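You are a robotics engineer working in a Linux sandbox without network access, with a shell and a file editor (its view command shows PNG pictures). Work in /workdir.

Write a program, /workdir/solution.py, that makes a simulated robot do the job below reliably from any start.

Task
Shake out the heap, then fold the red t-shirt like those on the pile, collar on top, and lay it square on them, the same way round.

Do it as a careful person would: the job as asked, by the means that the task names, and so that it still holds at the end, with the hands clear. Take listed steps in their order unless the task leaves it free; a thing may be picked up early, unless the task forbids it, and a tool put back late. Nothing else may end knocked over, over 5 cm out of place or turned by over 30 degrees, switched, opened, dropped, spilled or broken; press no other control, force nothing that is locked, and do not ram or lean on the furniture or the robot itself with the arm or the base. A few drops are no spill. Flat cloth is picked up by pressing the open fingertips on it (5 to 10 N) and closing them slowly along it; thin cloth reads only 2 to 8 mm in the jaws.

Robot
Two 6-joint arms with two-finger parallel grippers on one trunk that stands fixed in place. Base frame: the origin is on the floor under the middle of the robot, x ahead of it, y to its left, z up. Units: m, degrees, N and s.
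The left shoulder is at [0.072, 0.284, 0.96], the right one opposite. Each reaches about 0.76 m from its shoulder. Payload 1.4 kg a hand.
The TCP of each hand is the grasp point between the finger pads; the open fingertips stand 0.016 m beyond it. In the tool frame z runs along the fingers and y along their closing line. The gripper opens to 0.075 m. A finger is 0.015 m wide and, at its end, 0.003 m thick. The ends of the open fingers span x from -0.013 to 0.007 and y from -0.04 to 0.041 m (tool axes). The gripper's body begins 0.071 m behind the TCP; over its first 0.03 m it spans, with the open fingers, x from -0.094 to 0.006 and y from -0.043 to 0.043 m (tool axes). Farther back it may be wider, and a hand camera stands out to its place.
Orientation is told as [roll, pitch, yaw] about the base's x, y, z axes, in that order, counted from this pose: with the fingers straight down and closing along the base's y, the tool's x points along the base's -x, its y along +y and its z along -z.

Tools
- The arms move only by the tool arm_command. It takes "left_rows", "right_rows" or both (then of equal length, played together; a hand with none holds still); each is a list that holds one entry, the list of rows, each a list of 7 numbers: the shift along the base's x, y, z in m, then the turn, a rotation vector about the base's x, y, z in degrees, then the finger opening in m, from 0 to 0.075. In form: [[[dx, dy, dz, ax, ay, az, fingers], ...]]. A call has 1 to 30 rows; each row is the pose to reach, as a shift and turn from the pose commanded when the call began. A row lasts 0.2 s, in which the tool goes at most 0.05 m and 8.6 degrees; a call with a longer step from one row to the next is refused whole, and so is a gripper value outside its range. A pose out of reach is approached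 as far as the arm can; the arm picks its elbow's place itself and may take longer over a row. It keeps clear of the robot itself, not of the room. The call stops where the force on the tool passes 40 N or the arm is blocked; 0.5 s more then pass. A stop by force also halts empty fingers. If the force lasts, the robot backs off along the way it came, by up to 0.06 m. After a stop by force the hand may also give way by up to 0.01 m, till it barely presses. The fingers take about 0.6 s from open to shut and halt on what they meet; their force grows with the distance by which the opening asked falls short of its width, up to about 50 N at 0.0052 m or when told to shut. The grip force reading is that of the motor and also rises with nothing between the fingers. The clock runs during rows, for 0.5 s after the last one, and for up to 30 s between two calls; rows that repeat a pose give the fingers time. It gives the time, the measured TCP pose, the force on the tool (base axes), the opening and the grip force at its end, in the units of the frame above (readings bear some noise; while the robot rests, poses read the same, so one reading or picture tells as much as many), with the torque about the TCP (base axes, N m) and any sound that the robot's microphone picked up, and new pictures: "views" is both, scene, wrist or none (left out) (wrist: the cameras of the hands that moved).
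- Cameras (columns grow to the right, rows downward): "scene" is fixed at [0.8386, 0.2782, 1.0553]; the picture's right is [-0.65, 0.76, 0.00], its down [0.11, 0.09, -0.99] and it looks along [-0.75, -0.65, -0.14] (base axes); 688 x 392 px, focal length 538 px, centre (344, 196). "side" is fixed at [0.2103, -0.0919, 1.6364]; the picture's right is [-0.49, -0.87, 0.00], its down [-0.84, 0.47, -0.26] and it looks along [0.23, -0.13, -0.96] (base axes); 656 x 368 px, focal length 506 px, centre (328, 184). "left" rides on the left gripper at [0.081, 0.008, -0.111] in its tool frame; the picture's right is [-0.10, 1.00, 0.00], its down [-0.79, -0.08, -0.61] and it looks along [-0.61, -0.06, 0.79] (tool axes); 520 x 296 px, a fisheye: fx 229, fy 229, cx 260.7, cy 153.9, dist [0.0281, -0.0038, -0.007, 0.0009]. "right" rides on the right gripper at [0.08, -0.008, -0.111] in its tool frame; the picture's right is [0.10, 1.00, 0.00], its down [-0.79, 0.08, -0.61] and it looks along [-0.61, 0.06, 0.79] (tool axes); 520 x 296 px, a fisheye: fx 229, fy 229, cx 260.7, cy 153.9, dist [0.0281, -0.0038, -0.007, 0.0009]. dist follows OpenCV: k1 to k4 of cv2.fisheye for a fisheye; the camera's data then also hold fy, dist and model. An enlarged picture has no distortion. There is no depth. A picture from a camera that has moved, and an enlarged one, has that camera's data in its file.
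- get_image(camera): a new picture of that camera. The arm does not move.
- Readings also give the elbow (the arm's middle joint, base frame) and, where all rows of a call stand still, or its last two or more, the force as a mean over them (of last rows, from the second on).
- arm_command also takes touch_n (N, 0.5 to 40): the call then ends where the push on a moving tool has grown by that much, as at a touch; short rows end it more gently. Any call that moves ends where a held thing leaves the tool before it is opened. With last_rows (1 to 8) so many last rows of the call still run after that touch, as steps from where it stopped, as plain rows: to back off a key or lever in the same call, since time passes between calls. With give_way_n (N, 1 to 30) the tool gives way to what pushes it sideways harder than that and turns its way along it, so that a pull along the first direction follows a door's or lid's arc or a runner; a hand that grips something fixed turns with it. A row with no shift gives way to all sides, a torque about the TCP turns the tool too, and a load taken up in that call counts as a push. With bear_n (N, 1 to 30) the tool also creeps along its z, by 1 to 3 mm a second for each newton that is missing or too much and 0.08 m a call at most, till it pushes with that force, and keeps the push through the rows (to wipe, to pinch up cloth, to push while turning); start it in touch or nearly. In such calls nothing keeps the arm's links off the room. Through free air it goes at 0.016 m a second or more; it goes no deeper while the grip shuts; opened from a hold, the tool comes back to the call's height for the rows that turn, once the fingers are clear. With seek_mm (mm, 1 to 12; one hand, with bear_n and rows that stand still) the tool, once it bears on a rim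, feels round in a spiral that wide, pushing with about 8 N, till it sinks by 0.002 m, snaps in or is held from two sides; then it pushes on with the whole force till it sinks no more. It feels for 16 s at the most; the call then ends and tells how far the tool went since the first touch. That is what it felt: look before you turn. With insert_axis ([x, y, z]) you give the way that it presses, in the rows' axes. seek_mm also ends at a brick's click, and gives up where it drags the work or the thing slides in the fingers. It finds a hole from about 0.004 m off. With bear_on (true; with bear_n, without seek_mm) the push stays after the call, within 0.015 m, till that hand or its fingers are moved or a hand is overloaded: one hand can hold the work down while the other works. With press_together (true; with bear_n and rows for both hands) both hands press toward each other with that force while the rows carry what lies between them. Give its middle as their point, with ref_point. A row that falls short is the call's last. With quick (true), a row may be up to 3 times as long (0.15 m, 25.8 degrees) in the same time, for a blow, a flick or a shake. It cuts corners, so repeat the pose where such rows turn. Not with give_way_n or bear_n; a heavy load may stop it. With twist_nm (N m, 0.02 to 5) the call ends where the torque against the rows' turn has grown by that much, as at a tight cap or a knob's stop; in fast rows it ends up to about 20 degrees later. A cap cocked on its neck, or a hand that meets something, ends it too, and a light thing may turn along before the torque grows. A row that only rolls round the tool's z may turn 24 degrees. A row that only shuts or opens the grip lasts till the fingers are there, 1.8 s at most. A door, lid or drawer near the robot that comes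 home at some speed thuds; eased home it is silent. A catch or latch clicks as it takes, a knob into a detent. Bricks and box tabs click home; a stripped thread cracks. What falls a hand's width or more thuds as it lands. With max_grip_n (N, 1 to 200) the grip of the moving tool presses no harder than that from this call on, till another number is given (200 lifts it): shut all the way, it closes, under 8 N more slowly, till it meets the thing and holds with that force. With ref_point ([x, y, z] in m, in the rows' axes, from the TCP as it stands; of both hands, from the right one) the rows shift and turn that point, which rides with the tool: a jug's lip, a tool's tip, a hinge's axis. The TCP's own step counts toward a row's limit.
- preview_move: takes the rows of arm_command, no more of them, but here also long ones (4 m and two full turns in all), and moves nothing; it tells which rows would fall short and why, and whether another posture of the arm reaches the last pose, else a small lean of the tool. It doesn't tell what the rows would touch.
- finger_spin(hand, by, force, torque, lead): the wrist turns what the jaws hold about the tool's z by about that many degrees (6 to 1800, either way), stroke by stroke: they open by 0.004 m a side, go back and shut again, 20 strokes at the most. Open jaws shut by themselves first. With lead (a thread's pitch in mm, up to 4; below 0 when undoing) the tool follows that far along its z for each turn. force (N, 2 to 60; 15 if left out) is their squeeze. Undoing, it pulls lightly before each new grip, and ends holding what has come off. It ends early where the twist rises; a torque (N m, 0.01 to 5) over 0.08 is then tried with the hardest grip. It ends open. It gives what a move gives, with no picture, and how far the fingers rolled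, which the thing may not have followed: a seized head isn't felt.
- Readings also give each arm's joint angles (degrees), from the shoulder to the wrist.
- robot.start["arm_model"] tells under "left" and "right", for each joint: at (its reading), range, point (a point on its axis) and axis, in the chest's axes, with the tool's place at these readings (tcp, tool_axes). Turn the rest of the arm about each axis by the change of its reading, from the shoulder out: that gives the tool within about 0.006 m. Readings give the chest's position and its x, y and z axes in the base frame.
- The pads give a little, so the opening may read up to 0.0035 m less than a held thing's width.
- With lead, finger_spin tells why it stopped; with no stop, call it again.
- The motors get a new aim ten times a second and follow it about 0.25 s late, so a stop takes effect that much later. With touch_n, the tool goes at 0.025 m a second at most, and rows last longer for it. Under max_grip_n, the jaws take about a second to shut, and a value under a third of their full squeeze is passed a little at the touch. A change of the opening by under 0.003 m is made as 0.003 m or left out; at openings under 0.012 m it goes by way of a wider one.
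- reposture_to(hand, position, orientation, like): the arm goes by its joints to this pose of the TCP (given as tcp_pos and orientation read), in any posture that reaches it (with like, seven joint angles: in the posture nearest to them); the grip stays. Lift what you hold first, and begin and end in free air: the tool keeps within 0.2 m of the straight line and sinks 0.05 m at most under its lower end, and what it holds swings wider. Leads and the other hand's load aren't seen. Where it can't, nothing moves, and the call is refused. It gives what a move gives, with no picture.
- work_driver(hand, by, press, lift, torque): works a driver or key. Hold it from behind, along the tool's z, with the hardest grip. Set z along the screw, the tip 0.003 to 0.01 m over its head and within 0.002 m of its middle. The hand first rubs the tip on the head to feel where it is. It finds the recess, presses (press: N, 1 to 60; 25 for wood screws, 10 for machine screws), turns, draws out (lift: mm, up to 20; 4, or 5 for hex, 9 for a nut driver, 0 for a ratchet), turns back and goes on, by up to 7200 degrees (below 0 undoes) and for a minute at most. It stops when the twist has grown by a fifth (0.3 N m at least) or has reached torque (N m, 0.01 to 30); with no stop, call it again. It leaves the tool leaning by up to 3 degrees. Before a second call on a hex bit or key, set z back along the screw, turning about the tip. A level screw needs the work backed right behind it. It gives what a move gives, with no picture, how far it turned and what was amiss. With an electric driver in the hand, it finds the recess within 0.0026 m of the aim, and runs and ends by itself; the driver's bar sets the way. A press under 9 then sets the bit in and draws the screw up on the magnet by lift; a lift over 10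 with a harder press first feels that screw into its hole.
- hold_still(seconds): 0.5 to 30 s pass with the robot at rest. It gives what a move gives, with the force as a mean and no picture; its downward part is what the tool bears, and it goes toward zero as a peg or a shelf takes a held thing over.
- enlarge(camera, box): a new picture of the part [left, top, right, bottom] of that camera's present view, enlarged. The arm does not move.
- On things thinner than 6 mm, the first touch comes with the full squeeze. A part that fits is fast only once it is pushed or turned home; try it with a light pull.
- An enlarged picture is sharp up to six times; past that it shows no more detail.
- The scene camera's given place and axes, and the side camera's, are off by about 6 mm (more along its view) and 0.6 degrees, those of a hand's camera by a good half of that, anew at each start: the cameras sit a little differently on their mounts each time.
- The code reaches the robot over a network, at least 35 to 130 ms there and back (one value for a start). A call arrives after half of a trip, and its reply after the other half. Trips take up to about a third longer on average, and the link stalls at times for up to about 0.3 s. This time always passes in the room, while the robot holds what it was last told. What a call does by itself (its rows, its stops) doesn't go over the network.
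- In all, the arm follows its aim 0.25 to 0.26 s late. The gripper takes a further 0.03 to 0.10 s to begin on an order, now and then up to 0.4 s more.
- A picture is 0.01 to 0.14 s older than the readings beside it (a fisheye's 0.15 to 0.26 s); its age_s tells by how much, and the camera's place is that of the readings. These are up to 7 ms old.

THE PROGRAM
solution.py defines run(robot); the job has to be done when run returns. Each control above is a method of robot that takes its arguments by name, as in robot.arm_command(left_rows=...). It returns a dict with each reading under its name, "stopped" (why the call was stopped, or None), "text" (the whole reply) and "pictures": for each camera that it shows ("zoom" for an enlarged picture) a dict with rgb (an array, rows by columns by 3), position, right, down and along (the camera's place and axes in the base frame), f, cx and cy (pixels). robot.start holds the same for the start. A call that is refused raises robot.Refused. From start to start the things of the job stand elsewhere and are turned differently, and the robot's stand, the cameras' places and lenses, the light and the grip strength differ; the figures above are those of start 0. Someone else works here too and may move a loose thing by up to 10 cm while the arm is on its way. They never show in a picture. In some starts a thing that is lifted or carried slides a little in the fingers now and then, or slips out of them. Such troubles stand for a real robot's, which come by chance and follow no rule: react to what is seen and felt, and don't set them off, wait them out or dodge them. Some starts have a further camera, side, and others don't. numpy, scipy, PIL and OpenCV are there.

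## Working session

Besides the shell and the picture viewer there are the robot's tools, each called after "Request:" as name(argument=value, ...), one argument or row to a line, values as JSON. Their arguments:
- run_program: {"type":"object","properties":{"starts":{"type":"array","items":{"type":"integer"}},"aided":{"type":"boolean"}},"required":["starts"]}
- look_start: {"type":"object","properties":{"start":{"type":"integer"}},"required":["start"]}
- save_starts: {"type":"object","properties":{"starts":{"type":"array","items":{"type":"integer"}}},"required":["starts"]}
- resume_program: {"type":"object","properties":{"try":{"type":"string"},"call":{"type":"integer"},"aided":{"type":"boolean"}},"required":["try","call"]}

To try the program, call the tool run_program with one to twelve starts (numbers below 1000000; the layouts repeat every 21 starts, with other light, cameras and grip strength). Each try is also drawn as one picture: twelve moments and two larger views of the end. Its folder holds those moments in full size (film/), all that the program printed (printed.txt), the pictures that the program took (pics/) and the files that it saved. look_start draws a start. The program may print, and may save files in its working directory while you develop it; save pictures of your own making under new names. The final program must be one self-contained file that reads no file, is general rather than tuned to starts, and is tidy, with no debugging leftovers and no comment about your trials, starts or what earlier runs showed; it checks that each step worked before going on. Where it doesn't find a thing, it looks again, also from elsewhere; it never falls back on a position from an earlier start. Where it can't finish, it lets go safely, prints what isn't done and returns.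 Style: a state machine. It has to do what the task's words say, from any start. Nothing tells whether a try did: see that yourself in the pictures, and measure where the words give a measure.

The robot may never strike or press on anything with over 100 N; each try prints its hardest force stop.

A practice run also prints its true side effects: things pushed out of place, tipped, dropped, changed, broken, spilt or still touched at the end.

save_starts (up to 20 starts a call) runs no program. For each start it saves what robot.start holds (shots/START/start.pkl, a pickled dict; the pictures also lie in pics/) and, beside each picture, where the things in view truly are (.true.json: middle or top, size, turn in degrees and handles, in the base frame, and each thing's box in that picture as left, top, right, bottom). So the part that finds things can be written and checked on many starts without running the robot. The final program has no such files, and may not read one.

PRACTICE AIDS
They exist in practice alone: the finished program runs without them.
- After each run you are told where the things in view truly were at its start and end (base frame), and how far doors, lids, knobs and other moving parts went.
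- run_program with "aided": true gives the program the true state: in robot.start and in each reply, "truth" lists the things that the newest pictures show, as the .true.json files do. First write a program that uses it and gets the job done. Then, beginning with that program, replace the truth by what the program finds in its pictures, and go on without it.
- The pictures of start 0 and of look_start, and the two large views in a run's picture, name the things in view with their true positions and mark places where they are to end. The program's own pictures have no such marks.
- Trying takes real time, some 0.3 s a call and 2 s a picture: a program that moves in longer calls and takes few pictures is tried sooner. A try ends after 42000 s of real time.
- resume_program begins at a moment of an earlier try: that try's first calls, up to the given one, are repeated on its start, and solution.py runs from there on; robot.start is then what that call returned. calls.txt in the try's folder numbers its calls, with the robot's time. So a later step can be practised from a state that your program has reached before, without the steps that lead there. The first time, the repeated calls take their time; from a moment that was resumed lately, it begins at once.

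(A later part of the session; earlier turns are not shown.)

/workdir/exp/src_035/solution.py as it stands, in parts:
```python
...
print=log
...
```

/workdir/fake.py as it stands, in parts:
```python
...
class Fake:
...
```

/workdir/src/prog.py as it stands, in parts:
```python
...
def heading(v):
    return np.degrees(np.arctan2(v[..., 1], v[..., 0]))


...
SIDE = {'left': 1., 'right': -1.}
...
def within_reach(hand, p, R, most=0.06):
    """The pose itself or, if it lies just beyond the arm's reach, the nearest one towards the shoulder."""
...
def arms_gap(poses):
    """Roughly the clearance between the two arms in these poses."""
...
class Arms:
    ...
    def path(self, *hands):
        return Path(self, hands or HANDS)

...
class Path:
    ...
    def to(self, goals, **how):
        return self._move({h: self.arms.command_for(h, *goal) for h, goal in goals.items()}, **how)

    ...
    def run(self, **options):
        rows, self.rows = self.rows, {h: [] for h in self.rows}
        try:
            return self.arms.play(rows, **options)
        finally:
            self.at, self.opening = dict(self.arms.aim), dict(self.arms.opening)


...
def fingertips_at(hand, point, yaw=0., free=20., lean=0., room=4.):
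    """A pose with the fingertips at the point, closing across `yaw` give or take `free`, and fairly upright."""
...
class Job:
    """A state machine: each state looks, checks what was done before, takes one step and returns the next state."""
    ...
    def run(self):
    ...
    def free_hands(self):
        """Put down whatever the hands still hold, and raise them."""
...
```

```bash
cd /workdir; cat src/p7_slide.py
```

```text
# ------------------------------------------------ sliding the tray and pile
#
# The pile lies where only the right hand reaches, and only two hands can lay the shirt neatly. So the pile is
# towed in by a fingertip on its top and, once the shirt lies on it, pushed back by two fingertips at its side.
# Either way it runs on an arc whose curvature grows with the distance between its middle and the line of force.
# Places are rows of (x, y, angle).

SHOULDER = BASE['right'][:2]
TOWED_RADIUS, PUSHED_RADIUS = 0.112, 0.095
SIDE_SLIP = 1.15  # how far pushing fingertips slip along the pile for each metre that it goes sideways
TOW_AREA = np.array([0.072, 0.053])
PUSH_REACH = (([20, 40, 60, 80, 94, 98], [0.675, 0.65, 0.605, 0.545, 0.51, 0]),
              ([58, 62, 80, 100, 120, 140, 160], [0, 0.59, 0.54, 0.485, 0.44, 0.405, 0.38]))
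TRAY_STOPOVER = Frame(0.56, 0.07, 80)


def wall_pose(wall, above=0.):
    return at_height(wall.origin, TABLE_Z + 0.042 + above), tool(wall.angle, 46)


def tray_grip(tray, goal):
    """A hand and a place on the tray's walls that it reaches both before and after the slide, or None."""
    length, width = tray.half
    holds = [((-length + 0.045, width - 0.002), 0), ((-length + 0.025, width - 0.002), 0), ((length - 0.045, width - 0.002), 180),
             ((-length + 0.002, width - 0.045), -90), ((length - 0.002, width - 0.045), -90)]
    for hand in ('right', 'left'):
        for hold in holds:
            poses = [wall_pose(place.moved(*hold), above) for place in (tray, goal) for above in (0, 0.08)]
            if all(slack(hand, p + 0.006 * unit(BASE[hand] - p), R) > 1 and trunk_gap(p, R) > 0 for p, R in poses):
                return hand, hold


def slide_tray(arms, tray, goal):
    """Pinch the tray's wall and slide it to the goal or, if no grip allows that, to a stopover; returns where to."""
    goal = goal if tray_grip(tray, goal) else TRAY_STOPOVER
    if not tray_grip(tray, goal):
        raise Trouble('the tray is out of reach')
    hand, hold = tray_grip(tray, goal)
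    start, end = tray.moved(*hold), goal.moved(*hold)

    def at(wall, above=0.):
        return {hand: wall_pose(wall, above)}

    path = arms.path(hand).fingers(0.06).to(at(start, 0.08), by_joints=True).to(at(start), step=0.02)
    path.fingers(0.).wait(1).run(max_grip_n=15)
    if not arms.holds(hand):
        raise Trouble("the fingers missed the tray's wall")
    if hand == 'right' and np.linalg.norm(end.origin - start.origin) > 0.2:
        azimuth = 0.7 * max(heading(wall.origin - SHOULDER) for wall in (start, end))
        reach = max(np.linalg.norm(wall.origin - SHOULDER) for wall in (start, end)) - 0.04
        path.to(at(Frame(*SHOULDER + reach * towards(azimuth), azimuth + 25), 0.002), step=0.03, turn=6)
    path.to(at(end, 0.002), step=0.03, turn=6).wait(1).run()
    let_go(path, [hand], 0.04).to(at(end, 0.08), step=0.03).run(max_grip_n=200)
    return Box(*goal.place, tray.half)


def on_arc(start, end, share):
    """The place after this share of the arc from start to end."""
    turn = end[..., 2] - start[..., 2]
    scale = share * np.sinc(share * turn / 360) / np.sinc(turn / 360)
    chord = turned(end[..., :2] - start[..., :2], (share - 1) * turn / 2) * scale[..., None]
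    return start + np.concatenate([chord, share * turn[..., None]], -1)


def course_of(start, end):
    """The way that the pile's middle goes along the arc, in the pile's own axes, and its turn in radians."""
    turn = end[..., 2] - start[..., 2]
    return turned(end[..., :2] - start[..., :2], -start[..., 2] - turn / 2) / np.sinc(turn / 360)[..., None], np.radians(turn)


def tow_holds(start, end, half, table_edge):
    """Where on the pile to press for each arc, and a cost that is infinite where it can't be done."""
    course, turn = course_of(start, end)
    length = np.linalg.norm(course, axis=-1) + 1e-9
    course = course / length[..., None]
    ahead = np.linspace(-0.06, 0.08, 8)[:, None]
    holds = ahead[..., None] * course + (TOWED_RADIUS ** 2 * turn / length)[..., None] * course[..., ::-1] * [1, -1]
    costs = np.where((abs(holds) < TOW_AREA).all(-1), length * (2 + 40 * np.maximum(0.03 - ahead, 0)), np.inf)
    for share in (0, 0.5, 1):
        place = on_arc(start, end, share)
        point = place[..., :2] + turned(holds, place[..., 2])
        reach = np.linalg.norm(point - SHOULDER, axis=-1)
        costs += np.where((point[..., 0] > max(0.28, table_edge)) & (reach < 0.675), 4 * np.maximum(reach - 0.58, 0), np.inf)
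    best = costs.argmin(0), np.arange(len(turn))
    return holds[best], costs[best]


def push_holds(start, end, half, table_edge):
    """For each arc: where on the pile's side to push, heading which way, with which roll and slip of the hand; and the cost."""
    course, turn = course_of(start, end)
    face = np.round(heading(course) / 90)
    ahead, aside = (turned(course, -90 * face) + 1e-9).T
    depth, width = np.where(face % 2, half[1], half[0]), np.where(face % 2, half[0], half[1])
    line, slip = -(PUSHED_RADIUS ** 2 * turn + depth * aside) / ahead, SIDE_SLIP * aside
    room = width - 0.055 - abs(slip) / 2
    offset = np.clip(line, -room, room)
    hold = turned(np.column_stack([-depth, offset]), 90 * face)
    slant, beside = abs(aside / ahead) / 0.21, abs(line - offset) / 0.025
    costs = np.where((slant < 1) & (beside < 1), 2 * ahead + 0.5 * slant ** 4 + 0.5 * beside ** 4, np.inf) + [[0], [0.3]]
    for share in (0, 0.5, 1):
        place = on_arc(start, end, share)
        point, direction = place[:, :2] + turned(hold, place[:, 2]), place[:, 2] + 90 * face
        across_arm = abs(wrap(direction - heading(point - SHOULDER)))
        spare = np.array([np.interp(across_arm, *reach) for reach in PUSH_REACH]) - np.linalg.norm(point - SHOULDER, axis=-1)
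        tips, wrist = (point - (back + 0.035 * (share == 0)) * towards(direction) for back in (0.01, 0.165))
        clear = (wrist[:, 0] > TRUNK_FRONT + 0.02) | (wrist[:, 1] < -TRUNK_HALF_WIDTH - 0.12)
        off_table = np.maximum(table_edge + 0.005 - tips[:, 0], 0)
        possible = (spare > 0) & clear & (off_table < 0.06) & (abs(wrap(direction + 45)) < 100)
        costs += np.where(possible, (5 if share else 50) * np.maximum(0.04 - spare, 0) + 80 * off_table, np.inf)
    return np.column_stack([hold, 90 * face, 180 * costs.argmin(0), slip]), costs.min(0)


def plan_slide(pile, goal, tolerance, holds_for, obstacles, table_edge):
    """The first arc, as (hold, end), of the cheapest way to the goal; None if it is best to stay.

    Random arcs, mostly along the pile's axes, are added backwards from the goal; of the places that they start at,
    the best in each neighbourhood is kept.
    """
    def room(places):
        return np.min([box.gap(places, pile.half) for box in obstacles] + [places[..., 0] - table_edge - 0.02], axis=0)

    def arcs(starts, ends):
        holds, costs = holds_for(starts, ends, pile.half, table_edge)
        free = np.min([room(on_arc(starts, ends, share)) for share in (0.33, 0.67, 1)], 0) > min(room(pile.place) - 0.005, 0.03)
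        length, turn = np.linalg.norm((ends - starts)[:, :2], axis=1), abs(ends - starts)[:, 2]
        inexact = (0.08 * length * (1 + turn / 30) / (tolerance[0] + 0.12 * np.linalg.norm((ends - goal)[:, :2], axis=1))) ** 2
        return holds, np.where(free & (length < 0.3) & (turn < 100), 1 + costs + inexact, np.inf)

    def off_goal(places):
        off = places - goal
        return ((off[..., :2] / tolerance[:2]) ** 2).sum(-1) + (wrap(off[..., 2]) / tolerance[2]) ** 2

    random = np.random.default_rng(0)
    close = goal + random.normal(size=(3000, 3)) * tolerance * 2 * random.uniform(0, 1.4, (3000, 1)) ** 2
    places, to_go = close, off_goal(close)
    for _ in range(6):
        parents = random.integers(len(places), size=50000)
        length = random.uniform(0.02, 0.3, len(parents))
        turn = random.uniform(-1, 1, len(parents)) * np.minimum(750 * length, 100)
        way = places[parents, 2] + turn / 2 + 90 * random.integers(4, size=len(parents)) + 45 * random.uniform(-1, 1, len(parents)) ** 3
        starts = places[parents] + np.column_stack([length[:, None] * towards(way), turn])
        places, to_go = np.vstack([places, starts]), np.r_[to_go, to_go[parents] + arcs(starts, places[parents])[1]]
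        order = np.argsort(to_go)[:np.isfinite(to_go).sum()]
        cells = np.round(places[order] / [0.02, 0.02, 10]) @ [1e6, 1e3, 1]
        keep = order[np.unique(cells, return_index=True)[1]]
        places, to_go = places[keep], to_go[keep]
    ends, to_go = np.vstack([close, places]), np.r_[off_goal(close), to_go]
    ends[:, 2] = pile.angle + wrap(ends[:, 2] - pile.angle)
    holds, costs = arcs(np.broadcast_to(pile.place, ends.shape), ends)
    best = (costs + to_go).argmin()
    return (holds[best], ends[best]) if costs[best] + to_go[best] < off_goal(pile.place) else None


def tow(arms, hold, start, end):
    """Press on the pile at `hold` and lead it along the arc, turning the fingers with it."""
    places = [on_arc(start, end, share) for share in np.linspace(0, 1, 7)]
    points = [Frame(*place).world(hold) for place in places]
    spin = np.array([place[2] - heading(point - SHOULDER) for place, point in zip(places, points)])

    def at(i, above=None):
        outward = points[i] - SHOULDER
        depth = np.interp(np.linalg.norm(outward), [0.25, 0.33, 0.48, 0.62], [0.012, 0.018, 0.027, 0.038])
        for lean in range(10, 60, 2):
            R = tool(heading(outward), lean, np.clip(spin[i] - spin[3], -60, 60))
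            p = at_height(points[i], PILE_TOP) - FINGERTIP * R[:, 2]
            if slack('right', p - depth * UP, R) > 4:
                break
        return {'right': (p + (-depth if above is None else above) * UP, R)}

    path = arms.path('right').fingers(0.)
    path.to(at(0, 0.08), by_joints=True).to(at(0, 0.012), step=0.025).to(at(0), step=0.015).wait(1)
    for i in range(1, len(points)):
        path.to(at(i), step=0.03)
    path.wait(1).to(at(-1, 0.02), step=0.02).to(at(-1, 0.08)).run()


def push(arms, hold, start, end):
    """Push the pile's lowest shirt along the arc, with both open fingertips just over the table, which they feel for first."""
    direction, roll, slip = hold[2:]
    leans = sorted(range(14, 31 if roll else 47, 2), key=lambda lean: abs(lean - (24 if roll else 38)))

    def contact(share):
        return Frame(*on_arc(start, end, share)).moved(hold[:2], direction).moved([0, slip * (share - 0.5)])

    def sag(share):
        """How far the hand hangs below its command; far out, it stays above."""
        return np.interp(np.linalg.norm(contact(share).origin - SHOULDER), [0.4, 0.54], [0.003, -0.007])

    def at(share, back=0., above=0.):
        tips = at_height(contact(share).world([-back - (0.006 if roll else 0.01), 0]), TABLE_Z + sag(share) + above)
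        poses = [(tips - FINGERTIP * R[:, 2], R) for R in (tool(contact(share).angle, lean, roll) for lean in leans)]
        return {'right': next((pose for pose in poses if slack('right', *pose) > 3), poses[0])}

    path = arms.path('right').fingers(0.075)
    path.to(at(0, 0.045, 0.12), by_joints=True).to(at(0, 0.045, 0.022), step=0.035).to(at(0, 0.045, -0.006), step=0.007).run()
    above = np.clip(arms.lag('right')[2] + sag(0) - 0.001, 0.006, 0.014)
    path.to(at(0, 0.045, above)).to(at(0, 0.004, above), step=0.02).run()
    for share in np.linspace(0, 1, 7)[1:]:
        path.to(at(share, 0.005 + 0.025 * share * np.radians(end[2] - start[2]), above), step=0.025, turn=6)
    path.to(at(1, 0.035, 0.02), step=0.025).to(at(1, 0.045, 0.12)).run()
```

```bash
cd /workdir; cat > /tmp/fh.py <<'EOF'
import sys,os; sys.path.insert(0,'/workdir'); os.makedirs('/tmp/fake_start1',exist_ok=True); os.chdir('/tmp/fake_start1')
from fake import *
f=Fake('040_start228:0'); job=Job(f); job.eyes.corner=np.array([.395,.35])
job.free_hands(); print('free high', f.bad)
P={'left':fingertips_at('left',(.685,.096,.742),heading(np.array([.625,-.2])),30),'right':fingertips_at('right',(.407,.033,.742),heading(np.array([.35,.33])),30)}
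job.arms.path().to(P,by_joints=True).run(); print(arms_gap(job.arms.aim))
job.free_hands(); print('free low',f.bad,arms_gap(job.arms.aim))
Q={h:(p+[0,SIDE[h]*.05,0],R) for h,(p,R) in P.items()}; Q={h:within_reach(h,*q) for h,q in Q.items()}; print(arms_gap(Q))
EOF
python3 /tmp/fh.py; python3 -c "import ast;ast.parse(open('/workdir/solution.py').read())"; cmp solution.py src/prog.py && echo same
```

```text
free high []
0.0075579151233799435
free low [] 0.01482668881971319
0.09230949520701463
same
```

Request:
run_program(
  starts=[295,296,300,302,303,306,307,309,311,312,313,314],
)

```text
start 295: the program ran to its end; ended at 372 s after 101 calls; force stops 0; side effects: none; picture: runs/041_start295/film.png
truly, at the start (base frame, m): red t-shirt middle [0.344, -0.327, 0.774], its own corners (two of the hem, then the upper outer ends) [[0.41, -0.326, 0.742], [0.363, -0.323, 0.742], [0.315, -0.233, 0.741], [0.393, -0.4, 0.741]], the middle of its top edge [0.271, -0.327, 0.747], 19% lying open; cardboard flat middle [0.528, 0.086, 0.767], turned -66.0 degrees
truly, at the end (base frame, m): red t-shirt middle [0.466, -0.742, 0.795], its own corners (two of the hem, then the upper outer ends) [[0.56, -0.681, 0.792], [0.566, -0.745, 0.793], [0.493, -0.762, 0.798], [0.48, -0.776, 0.793]], the middle of its top edge [0.558, -0.703, 0.791], 26% lying open
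The shirt lies folded on the pile.

start 296: the program ran to its end; ended at 359 s after 99 calls; force stops 0; side effects: none; picture: runs/041_start296/film.png
truly, at the start (base frame, m): red t-shirt middle [0.344, -0.377, 0.774], its own corners (two of the hem, then the upper outer ends) [[0.41, -0.376, 0.742], [0.363, -0.373, 0.742], [0.315, -0.283, 0.741], [0.393, -0.45, 0.741]], the middle of its top edge [0.271, -0.377, 0.747], 19% lying open; cardboard flat middle [0.493, 0.007, 0.767], turned -101.0 degrees
truly, at the end (base frame, m): red t-shirt middle [0.56, -0.797, 0.795], its own corners (two of the hem, then the upper outer ends) [[0.661, -0.82, 0.792], [0.624, -0.862, 0.794], [0.603, -0.78, 0.795], [0.572, -0.8, 0.79]], the middle of its top edge [0.654, -0.83, 0.792], 25% lying open
The shirt lies folded on the pile.

start 300: the program ran to its end; ended at 495 s after 141 calls; force stops 0; side effects: none; picture: runs/041_start300/film.png
truly, at the start (base frame, m): red t-shirt middle [0.406, -0.363, 0.774], its own corners (two of the hem, then the upper outer ends) [[0.34, -0.364, 0.742], [0.387, -0.367, 0.742], [0.435, -0.457, 0.741], [0.357, -0.291, 0.741]], the middle of its top edge [0.479, -0.363, 0.747], 19% lying open; cardboard flat middle [0.51, 0.041, 0.767], turned -60.0 degrees
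truly, at the end (base frame, m): red t-shirt middle [0.511, -0.773, 0.796], its own corners (two of the hem, then the upper outer ends) [[0.616, -0.727, 0.796], [0.623, -0.765, 0.793], [0.552, -0.794, 0.799], [0.519, -0.773, 0.786]], the middle of its top edge [0.601, -0.754, 0.797], 26% lying open
The shirt lies folded on the pile.

start 302: the program ran to its end; ended at 356 s after 100 calls; force stops 0; side effects: none; picture: runs/041_start302/film.png
truly, at the start (base frame, m): red t-shirt middle [0.294, -0.327, 0.774], its own corners (two of the hem, then the upper outer ends) [[0.36, -0.326, 0.742], [0.313, -0.323, 0.742], [0.265, -0.233, 0.741], [0.343, -0.4, 0.741]], the middle of its top edge [0.221, -0.327, 0.747], 19% lying open; cardboard flat middle [0.456, 0.084, 0.767], turned -67.0 degrees; folded yellow t-shirt middle [0.401, -0.652, 0.771], turned -110.0 degrees; folded blue t-shirt middle [0.396, -0.657, 0.75], turned -112.0 degrees
truly, at the end (base frame, m): red t-shirt middle [0.406, -0.647, 0.795], its own corners (two of the hem, then the upper outer ends) [[0.517, -0.656, 0.794], [0.504, -0.691, 0.795], [0.389, -0.684, 0.801], [0.421, -0.684, 0.791]], the middle of its top edge [0.493, -0.687, 0.793], 27% lying open
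The shirt lies folded on the pile.

start 303: the program ran to its end; ended at 383 s after 104 calls; force stops 0; side effects: none; picture: runs/041_start303/film.png
truly, at the start (base frame, m): red t-shirt middle [0.344, -0.327, 0.774], its own corners (two of the hem, then the upper outer ends) [[0.41, -0.326, 0.742], [0.363, -0.323, 0.742], [0.315, -0.233, 0.741], [0.393, -0.4, 0.741]], the middle of its top edge [0.271, -0.327, 0.747], 19% lying open; cardboard flat middle [0.526, 0.038, 0.767], turned -81.0 degrees
truly, at the end (base frame, m): red t-shirt middle [0.631, -0.707, 0.795], its own corners (two of the hem, then the upper outer ends) [[0.744, -0.709, 0.804], [0.723, -0.762, 0.794], [0.634, -0.718, 0.793], [0.635, -0.744, 0.79]], the middle of its top edge [0.716, -0.736, 0.788], 26% lying open
The shirt lies folded on the pile.

start 306: the program ran to its end; ended at 367 s after 102 calls; force stops 0; side effects: none; picture: runs/041_start306/film.png
truly, at the start (base frame, m): red t-shirt middle [0.294, -0.277, 0.774], its own corners (two of the hem, then the upper outer ends) [[0.36, -0.276, 0.742], [0.313, -0.273, 0.742], [0.265, -0.183, 0.741], [0.343, -0.35, 0.741]], the middle of its top edge [0.221, -0.277, 0.747], 19% lying open; cardboard flat middle [0.477, 0.136, 0.767], turned -109.0 degrees; folded yellow t-shirt middle [0.437, -0.66, 0.771], turned -68.0 degrees; folded blue t-shirt middle [0.439, -0.668, 0.75], turned -70.0 degrees
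truly, at the end (base frame, m): red t-shirt middle [0.446, -0.688, 0.794], its own corners (two of the hem, then the upper outer ends) [[0.529, -0.638, 0.792], [0.531, -0.686, 0.791], [0.461, -0.67, 0.795], [0.479, -0.703, 0.79]], the middle of its top edge [0.534, -0.63, 0.793], 26% lying open
The shirt lies folded on the pile.

start 307: the program ran to its end; ended at 491 s after 135 calls; force stops 0; side effects: none; picture: runs/041_start307/film.png
truly, at the start (base frame, m): red t-shirt middle [0.356, -0.263, 0.774], its own corners (two of the hem, then the upper outer ends) [[0.29, -0.264, 0.742], [0.337, -0.267, 0.742], [0.385, -0.357, 0.741], [0.307, -0.19, 0.741]], the middle of its top edge [0.429, -0.263, 0.747], 19% lying open; cardboard flat middle [0.487, 0.104, 0.767], turned -97.0 degrees; folded yellow t-shirt middle [0.571, -0.627, 0.771], turned -69.0 degrees; folded blue t-shirt middle [0.573, -0.633, 0.75], turned -72.0 degrees
truly, at the end (base frame, m): red t-shirt middle [0.57, -0.631, 0.795], its own corners (two of the hem, then the upper outer ends) [[0.663, -0.565, 0.792], [0.692, -0.629, 0.794], [0.595, -0.615, 0.794], [0.557, -0.654, 0.787]], the middle of its top edge [0.652, -0.602, 0.79], 27% lying open
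The shirt lies folded on the pile.

start 309: the program ran to its end; ended at 374 s after 100 calls; force stops 0; side effects: none; picture: runs/041_start309/film.png
truly, at the start (base frame, m): red t-shirt middle [0.294, -0.277, 0.774], its own corners (two of the hem, then the upper outer ends) [[0.36, -0.276, 0.742], [0.313, -0.273, 0.742], [0.265, -0.183, 0.741], [0.343, -0.35, 0.741]], the middle of its top edge [0.221, -0.277, 0.747], 19% lying open; cardboard flat middle [0.475, 0.137, 0.767], turned -116.0 degrees
truly, at the end (base frame, m): red t-shirt middle [0.533, -0.742, 0.795], its own corners (two of the hem, then the upper outer ends) [[0.623, -0.664, 0.806], [0.64, -0.754, 0.8], [0.547, -0.736, 0.798], [0.556, -0.775, 0.797]], the middle of its top edge [0.629, -0.722, 0.799], 28% lying open
The shirt lies folded on the pile.

start 311: the program ran to its end; ended at 537 s after 155 calls; force stops 0; side effects: none; picture: runs/041_start311/film.png
truly, at the start (base frame, m): red t-shirt middle [0.356, -0.363, 0.774], its own corners (two of the hem, then the upper outer ends) [[0.29, -0.364, 0.742], [0.337, -0.367, 0.742], [0.385, -0.457, 0.741], [0.307, -0.29, 0.741]], the middle of its top edge [0.429, -0.363, 0.747], 19% lying open; cardboard flat middle [0.545, 0.054, 0.767], turned -77.0 degrees; folded yellow t-shirt middle [0.42, -0.726, 0.771], turned -98.0 degrees; folded blue t-shirt middle [0.417, -0.741, 0.75], turned -101.0 degrees
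truly, at the end (base frame, m): red t-shirt middle [0.428, -0.719, 0.797], its own corners (two of the hem, then the upper outer ends) [[0.533, -0.704, 0.798], [0.524, -0.754, 0.805], [0.431, -0.753, 0.798], [0.449, -0.712, 0.801]], the middle of its top edge [0.521, -0.725, 0.799], 26% lying open
The shirt lies folded on the pile.

start 312: the program ran to its end; ended at 697 s after 200 calls; force stops 11, the hardest at 40 N; side effects: kids pile was pushed out of place; picture: runs/041_start312/film.png
truly, at the start (base frame, m): red t-shirt middle [0.506, -0.263, 0.774], its own corners (two of the hem, then the upper outer ends) [[0.44, -0.264, 0.742], [0.487, -0.267, 0.742], [0.535, -0.357, 0.741], [0.457, -0.19, 0.741]], the middle of its top edge [0.579, -0.263, 0.747], 19% lying open
truly, at the end (base frame, m): red t-shirt middle [0.534, -0.637, 0.795], its own corners (two of the hem, then the upper outer ends) [[0.637, -0.623, 0.797], [0.647, -0.666, 0.798], [0.533, -0.682, 0.803], [0.483, -0.619, 0.803]], the middle of its top edge [0.625, -0.631, 0.792], 30% lying open
return_pile: stopped in row 11 (right hand): the force on the tool passed its limit at 40 N (the readings are from after the stop); the commanded pose is now the measured one
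return_pile: stopped in row 8 (right hand): the force on the tool passed its limit at 40 N (the readings are from after the stop); the commanded pose is now the measured one
return_pile: stopped in row 9 (right hand): the force on the tool passed its limit at 40 N (the readings are from after the stop); the commanded pose is now the measured one
return_pile: stopped in row 8 (right hand): the force on the tool passed its limit at 40 N (the readings are from after the stop); the commanded pose is now the measured one
return_pile: stopped in row 9 (right hand): the force on the tool passed its limit at 40 N (the readings are from after the stop); the commanded pose is now the measured one
return_pile: stopped in row 8 (right hand): the force on the tool passed its limit at 40 N (the readings are from after the stop); the commanded pose is now the measured one
return_pile: stopped in row 8 (right hand): the force on the tool passed its limit at 40 N (the readings are from after the stop); the commanded pose is now the measured one
return_pile: stopped in row 9 (right hand): the force on the tool passed its limit at 40 N (the readings are from after the stop); the commanded pose is now the measured one
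return_pile: stopped in row 8 (right hand): the force on the tool passed its limit at 40 N (the readings are from after the stop); the commanded pose is now the measured one
return_pile: stopped in row 9 (right hand): the force on the tool passed its limit at 40 N (the readings are from after the stop); the commanded pose is now the measured one
return_pile: stopped in row 8 (right hand): the force on the tool passed its limit at 40 N (the readings are from after the stop); the commanded pose is now the measured one
Not done: the pile is not back in its place

start 313: the program ran to its end; ended at 419 s after 118 calls; force stops 0; side effects: none; picture: runs/041_start313/film.png
truly, at the start (base frame, m): red t-shirt middle [0.356, -0.313, 0.774], its own corners (two of the hem, then the upper outer ends) [[0.29, -0.314, 0.742], [0.337, -0.317, 0.742], [0.385, -0.407, 0.741], [0.307, -0.24, 0.741]], the middle of its top edge [0.429, -0.313, 0.747], 19% lying open; cardboard flat middle [0.466, 0.053, 0.767], turned -65.0 degrees; folded yellow t-shirt middle [0.526, -0.743, 0.771], turned -78.0 degrees
truly, at the end (base frame, m): red t-shirt middle [0.516, -0.752, 0.794], its own corners (two of the hem, then the upper outer ends) [[0.617, -0.716, 0.791], [0.63, -0.772, 0.796], [0.568, -0.769, 0.795], [0.56, -0.749, 0.787]], the middle of its top edge [0.609, -0.726, 0.791], 26% lying open
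The shirt lies folded on the pile.

start 314: the program ran to its end; ended at 470 s after 132 calls; force stops 0; side effects: none; picture: runs/041_start314/film.png
truly, at the start (base frame, m): red t-shirt middle [0.406, -0.313, 0.774], its own corners (two of the hem, then the upper outer ends) [[0.34, -0.314, 0.742], [0.387, -0.317, 0.742], [0.435, -0.407, 0.741], [0.357, -0.24, 0.741]], the middle of its top edge [0.479, -0.313, 0.747], 19% lying open; cardboard flat middle [0.589, 0.086, 0.767], turned -87.0 degrees
truly, at the end (base frame, m): red t-shirt middle [0.588, -0.733, 0.795], its own corners (two of the hem, then the upper outer ends) [[0.695, -0.722, 0.815], [0.669, -0.786, 0.805], [0.578, -0.772, 0.804], [0.602, -0.717, 0.797]], the middle of its top edge [0.68, -0.742, 0.8], 25% lying open
The shirt lies folded on the pile.
```

```bash
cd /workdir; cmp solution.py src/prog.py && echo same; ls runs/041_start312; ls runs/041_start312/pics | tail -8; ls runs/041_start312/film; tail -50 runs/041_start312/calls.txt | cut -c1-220
```

```text
same
calls.txt
film
film.png
pics
printed.txt
solution.py
239_right.json
239_right.png
244_left.json
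244_left.png
244_right.json
244_right.png
245_right.json
245_right.png
00_0s.png
01_36s.png
02_63s.png
03_94s.png
04_124s.png
05_162s.png
06_209s.png
07_269s.png
08_347s.png
09_467s.png
10_585s.png
11_697s.png
151 531.8 s arm_command
152 537.5 s arm_command
153 539.0 s arm_command
154 541.2 s arm_command
155 543.4 s arm_command
156 547.5 s arm_command
157 553.2 s arm_command
158 554.7 s arm_command
159 557.0 s arm_command
160 559.3 s arm_command
161 563.4 s arm_command
162 569.0 s arm_command
163 570.6 s arm_command
164 572.7 s arm_command
165 575.0 s arm_command
166 579.1 s arm_command
167 584.9 s arm_command
168 586.4 s arm_command
169 588.5 s arm_command
170 590.8 s arm_command
171 594.8 s arm_command
172 600.6 s arm_command
173 602.0 s arm_command
174 604.4 s arm_command
175 606.6 s arm_command
176 610.7 s arm_command
177 616.5 s arm_command
178 617.9 s arm_command
179 620.2 s arm_command
180 622.5 s arm_command
181 626.5 s arm_command
182 632.3 s arm_command
183 633.8 s arm_command
184 636.1 s arm_command
185 638.4 s arm_command
186 642.4 s arm_command
187 648.2 s arm_command
188 649.6 s arm_command
189 651.8 s arm_command
190 654.0 s arm_command
191 658.7 s arm_command
192 668.2 s arm_command
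193 671.9 s arm_command
194 673.8 s arm_command
195 677.4 s arm_command
196 686.4 s arm_command
197 688.7 s arm_command
198 690.5 s arm_command
199 693.6 s arm_command
200 696.9 s arm_command
```

View /workdir/runs/041_start312/film.png

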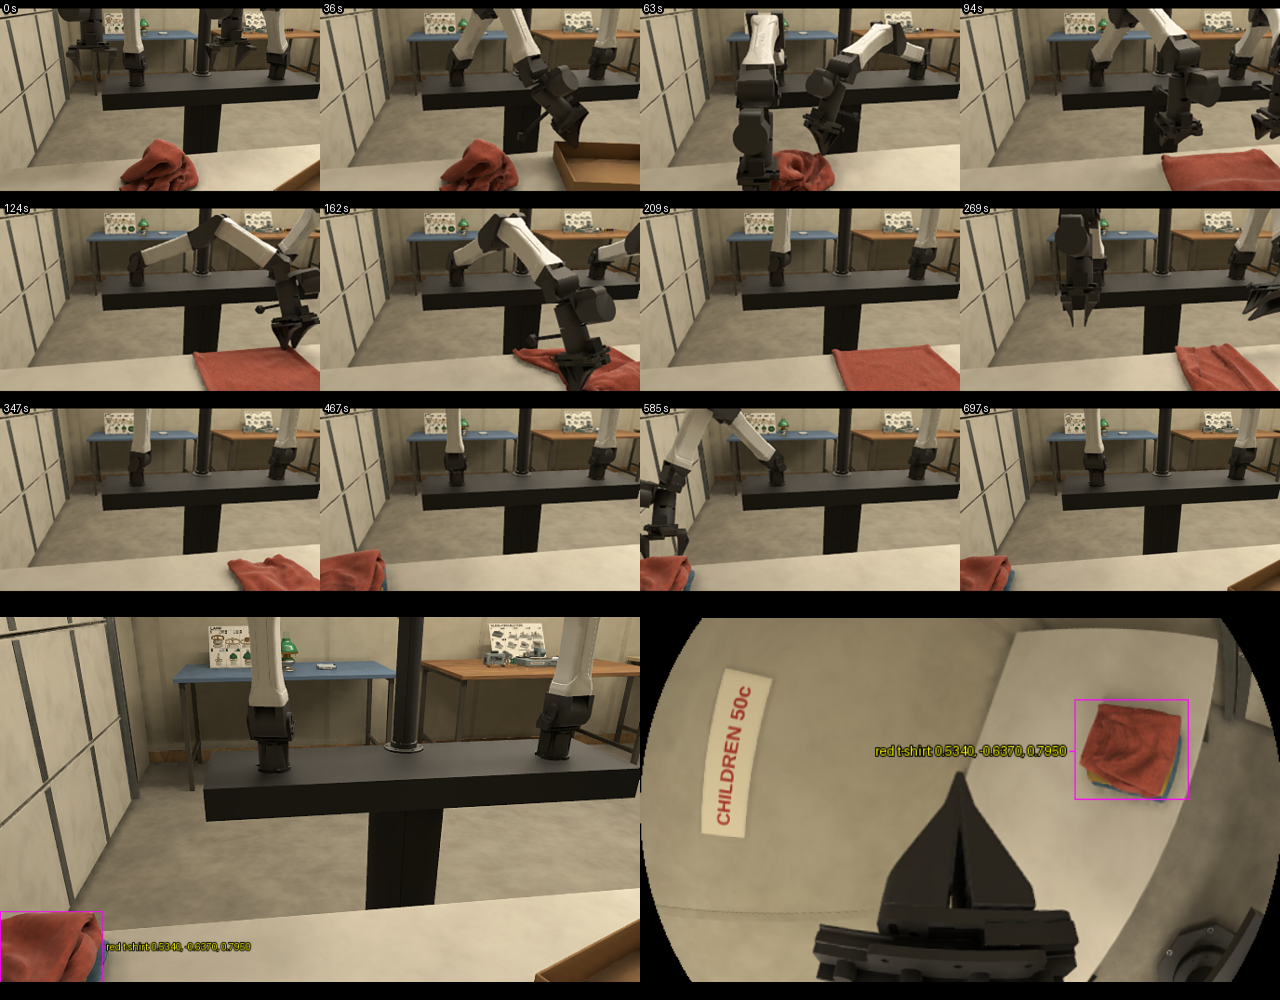

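```bash
cd /workdir; awk '/== return_pile/{f=1} f' runs/040_start270/log.txt | cut -c1-230 | head -50; cat runs/041_start312/pics/245_right.json | head -c 900; ls runs/041_start295/pics | tail -14 | tr '\n' ' '; cat /tmp/r3.py
```

```text
== return_pile call 123 t 417 min 109
#124 t418.6 4s | r [ 0.438 -0.185  1.334] F[ 0  0 -2] w0.0 g46 
    find_stack . . -> Box([ 0.462 -0.232  5.159] [0.21 0.19])
    plan_slide Box([ 0.476 -0.229  2.207] [0.205 0.172]) [ 0.715 -0.606  1.288] [0.014 0.014 7.   ] . (Box([ 0.776 -0.362  3.792] [0.254 0.197])) 0.397 -> ([ -0.012   0.086 -90.    180.      0.026], [ 0.519 -0.46   7.506])
  > push . [ -0.012   0.086 -90.    180.      0.026] [ 0.476 -0.229  2.207] [ 0.519 -0.46   7.506]
#125 t423.8 10s | r [ 0.439 -0.095  0.758] F[-2 -1  3] w74.9 g0 
#126 t425.0 3s | r [ 0.436 -0.136  0.762] F[ 4  4 -2] w74.9 g0 
#127 t429.0 62s | r [ 0.491 -0.323  0.86 ] F[-1  0 -1] w74.9 g0 
== return_pile call 127 t 429 min 110
#128 t432.4 7s | r [ 0.447 -0.381  1.336] F[-2 -1 -2] w0.0 g41 
    find_stack . . -> Box([ 0.497 -0.435 13.454] [0.207 0.188])
    plan_slide Box([ 0.511 -0.43  10.502] [0.205 0.172]) [ 0.715 -0.606  1.288] [0.014 0.014 7.   ] . (Box([ 0.776 -0.362  3.792] [0.254 0.197])) 0.397 -> ([ -0.001   0.086 -90.      0.      0.008], [ 0.55  -0.628  7.843])
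  > push . [ -0.001   0.086 -90.      0.      0.008] [ 0.511 -0.43  10.502] [ 0.55  -0.628  7.843]
#129 t439.8 11s | r [ 0.477 -0.286  0.754] F[0 1 1] w74.9 g0 
#130 t440.6 2s | r [ 0.476 -0.287  0.752] F[0 1 5] w74.9 g0 
#131 t442.0 8s | r [ 0.48  -0.325  0.754] F[2 0 0] w74.9 g0 
#132 t446.0 62s | r [ 0.523 -0.482  0.852] F[ 0  0 -2] w74.9 g0 
== return_pile call 132 t 446 min 111
#133 t451.2 8s | r [ 0.417 -0.479  1.334] F[ 0  0 -1] w0.0 g46 
    find_stack . . -> Box([ 0.548 -0.612 12.817] [0.201 0.178])
    plan_slide Box([ 0.561 -0.607  9.865] [0.205 0.172]) [ 0.715 -0.606  1.288] [0.014 0.014 7.   ] . (Box([ 0.776 -0.362  3.792] [0.254 0.197])) 0.397 -> ([-0.103  0.017 -0.     0.    -0.015], [ 0.711 -0.604  2.477])
  > push . [-0.103  0.017 -0.     0.    -0.015] [ 0.561 -0.607  9.865] [ 0.711 -0.604  2.477]
#134 t456.9 9s | r [ 0.386 -0.611  0.746] F[-1  0  4] w74.6 g0 
#135 t458.3 2s | r [ 0.393 -0.608  0.749] F[-13   5   7] w74.4 g0 
#136 t460.8 30s | r [ 0.389 -0.594  0.754] F[ 2 -2  0] w74.6 g0 stopped in row 10 (right hand): the force on the tool passed its limit at 40 N (the readings are from after the stop); the commanded pose is now the measured one stop
return_pile: stopped in row 10 (right hand): the force on the tool passed its limit at 40 N (the readings are from after the stop); the commanded pose is now the measured one
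#137 t463.3 27s | l [0.377 0.352 1.208] F[-3  0 -3] w30.0 g0 | r [ 0.402 -0.609  0.859] F[ 0  1 -2] w31.2 g0  stops so far: 1, the hardest at 40 N
== return_pile call 137 t 463 min 113
#138 t467.4 7s | r [ 0.442 -0.476  1.337] F[ 0 -1 -1] w0.0 g42  stops so far: 1, the hardest at 40 N
    find_stack . . -> Box([ 0.552 -0.612 12.634] [0.201 0.178])
    plan_slide Box([ 0.565 -0.607  9.682] [0.205 0.172]) [ 0.715 -0.606  1.288] [0.014 0.014 7.   ] . (Box([ 0.776 -0.362  3.792] [0.254 0.197])) 0.397 -> ([-0.103  0.017 -0.     0.    -0.015], [ 0.711 -0.604  2.477])
  > push . [-0.103  0.017 -0.     0.    -0.015] [ 0.565 -0.607  9.682] [ 0.711 -0.604  2.477]
#139 t473.0 8s | r [ 0.41  -0.624  0.759] F[-5  2  8] w74.9 g0  stops so far: 1, the hardest at 40 N
#140 t474.4 9s | r [ 0.445 -0.616  0.76 ] F[-4  3  1] w74.9 g0  stops so far: 1, the hardest at 40 N
#141 t477.2 32s | r [ 0.552 -0.612  0.85 ] F[-1  2 -2] w74.9 g0  stops so far: 1, the hardest at 40 N
== return_pile call 141 t 477 min 114
#142 t481.0 6s | r [ 0.457 -0.435  1.334] F[0 0 1] w0.0 g46  stops so far: 1, the hardest at 40 N
    find_stack . . -> Box([ 0.696 -0.629 91.155] [0.178 0.186])
    plan_slide Box([ 0.71  -0.627 -1.797] [0.205 0.172]) [ 0.715 -0.606  1.288] [0.014 0.014 7.   ] . (Box([ 0.776 -0.362  3.792] [0.254 0.197])) 0.397 -> None
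== return_tray call 142 t 481 min 114
#143 t483.6 5s | r [ 0.471 -0.295  1.335] F[3 0 6] w0.0 g46  stops so far: 1, the hardest at 40 N
    find_tray . . -> Box([ 0.775 -0.363  3.9  ] [0.254 0.197])
  > slide_tray . Box([ 0.775 -0.363  3.9  ] [0.254 0.197]) Box([  0.664   0.119 116.129] [0.258 0.193])
#144 t493.0 15s | r [ 0.702 -0.286  0.782] F[-3  0  1] w4.1 g18  stops so far: 1, the hardest at 40 N
#145 t496.6 9s | r [ 0.478 -0.012  0.785] F[3 0 0] w4.1 g18  stops so far: 1, the hardest at 40 N
#146 t498.4 3s | r [ 0.466 -0.015  0.85 ] F[ 0  0 -2] w40.1 g0  stops so far: 1, the hardest at 40 N
== return_tray call 146 t 498 min 114
#147 t502.0 7s | r [ 0.365 -0.036  1.335] F[ 0  0 -2] w0.0 g46  stops so far: 1, the hardest at 40 N
    find_tray . . -> Box([ 0.594  0.042 77.884] [0.257 0.196])
  > slide_tray . Box([ 0.594  0.042 77.884] [0.257 0.196]) Box([  0.664   0.119 116.129] [0.258 0.193])
{"position": [0.3285, -0.5006, 1.4223], "right": [-0.5976, -0.2644, -0.757], "down": [-0.3578, 0.9329, -0.0435], "along": [0.7176, 0.2449, -0.6521], "f": 229.0, "cx": 260.7, "cy": 153.9, "fy": 229.0, "dist": [0.0281, -0.0038, -0.007, 0.0009], "model": "fisheye", "age_s": 0.234}115_right.json 115_right.png 120_right.json 120_right.png 125_right.json 125_right.png 126_right.json 126_right.png 131_right.json 131_right.png 136_right.json 136_right.png 137_right.json 137_right.png """r3.py RUN:N,... : the stack as check_stack sees it"""
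import sys,os; sys.path.insert(0,'/workdir')
from tops import *
ims=[]
for spec in sys.argv[1].split(','):
    run,s=spec.split(':'); R=f'{run}_start{s}'; txt=open(f'/workdir/runs/{R}/log.txt').read().split('\n'); n=0; st=''; todo=[]; pile=None; fresh=False
    for l in txt:
        if l.startswith('#'): n=int(l[1:].split()[0])
        if l.startswith('=='): st=l.split()[1]
        if '> lay_on_pile' in l and st=='stack': a=[float(x) for x in re.findall(r'-?\d+\.?\d*',l.split('Box')[-1])]; pile=Box(*a[:3],np.array(a[3:])/2); fresh=True
        if 'find_parcel' in l and st=='check_stack' and fresh: todo.append((n,pile)); fresh=False
    L=load(R)
    for (call,pile),(n,E,v) in zip(todo,surveys(R,[c for c,_ in todo]) if todo else ()):
        c=Cloth(E,v,PILE_TOP+.014); P=find_parcel(c.top); x,y=pile.origin
        top=E.top(v,c.top.z,(x-.16,x+.16,y-.14,y+.14),.0009); im=picture(top)
        cv2.polylines(im,[px(top,pile.corners())],True,(255,0,0),1)
        T={t['name'][:10]:t for t in L[n][3].get('truth',[])}; red=T.get('red t-shir'); o=''
        if red: cv2.circle(im,tuple(px(top,red['neck'])),3,(0,255,255),-1); o=f"true neck {pile.local(red['neck'])} top {red['top_z']}"
        z=L[n+1] if n+1<len(L) and L[n+1][1]=='enlarge' else None
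        E.enlarged=(lambda v,p:View(z[3]['pictures']['zoom'],v.hand,v.reply).correct(v.turn,v.shift)) if z else lambda v,p:v
        o+=' zoom %d neckline %.1f v %.3f'%(bool(z),*neckline(E,v,pile.moved([pile.half[0]+.005,0]),PILE_TOP+.014,.05))
        if P:
            P=P.turned_to(pile.angle); cv2.polylines(im,[px(top,P.corners())],True,(0,255,0),1)
            print(s,'size',2*P.half,'off',pile.local(P.origin),'turn %.0f'%(P.angle-pile.angle),'corners %.3f'%abs(pile.local(P.corners())-pile.local(pile.corners())).max(),'out %.3f'%outside(pile.corners(),c.outline).max(),'cut',(1000*c.depth(P.corners())).round(),'own %.3f'%outside(P.corners(),c.outline).max(),o)
        else: print(s,'no box',o)
        cv2.putText(im,f"{s} #{n}",(2,11),0,.4,(255,0,0),1); ims.append(im)
sheet(ims,int(sys.argv[2]) if len(sys.argv)>2 else 5)
```

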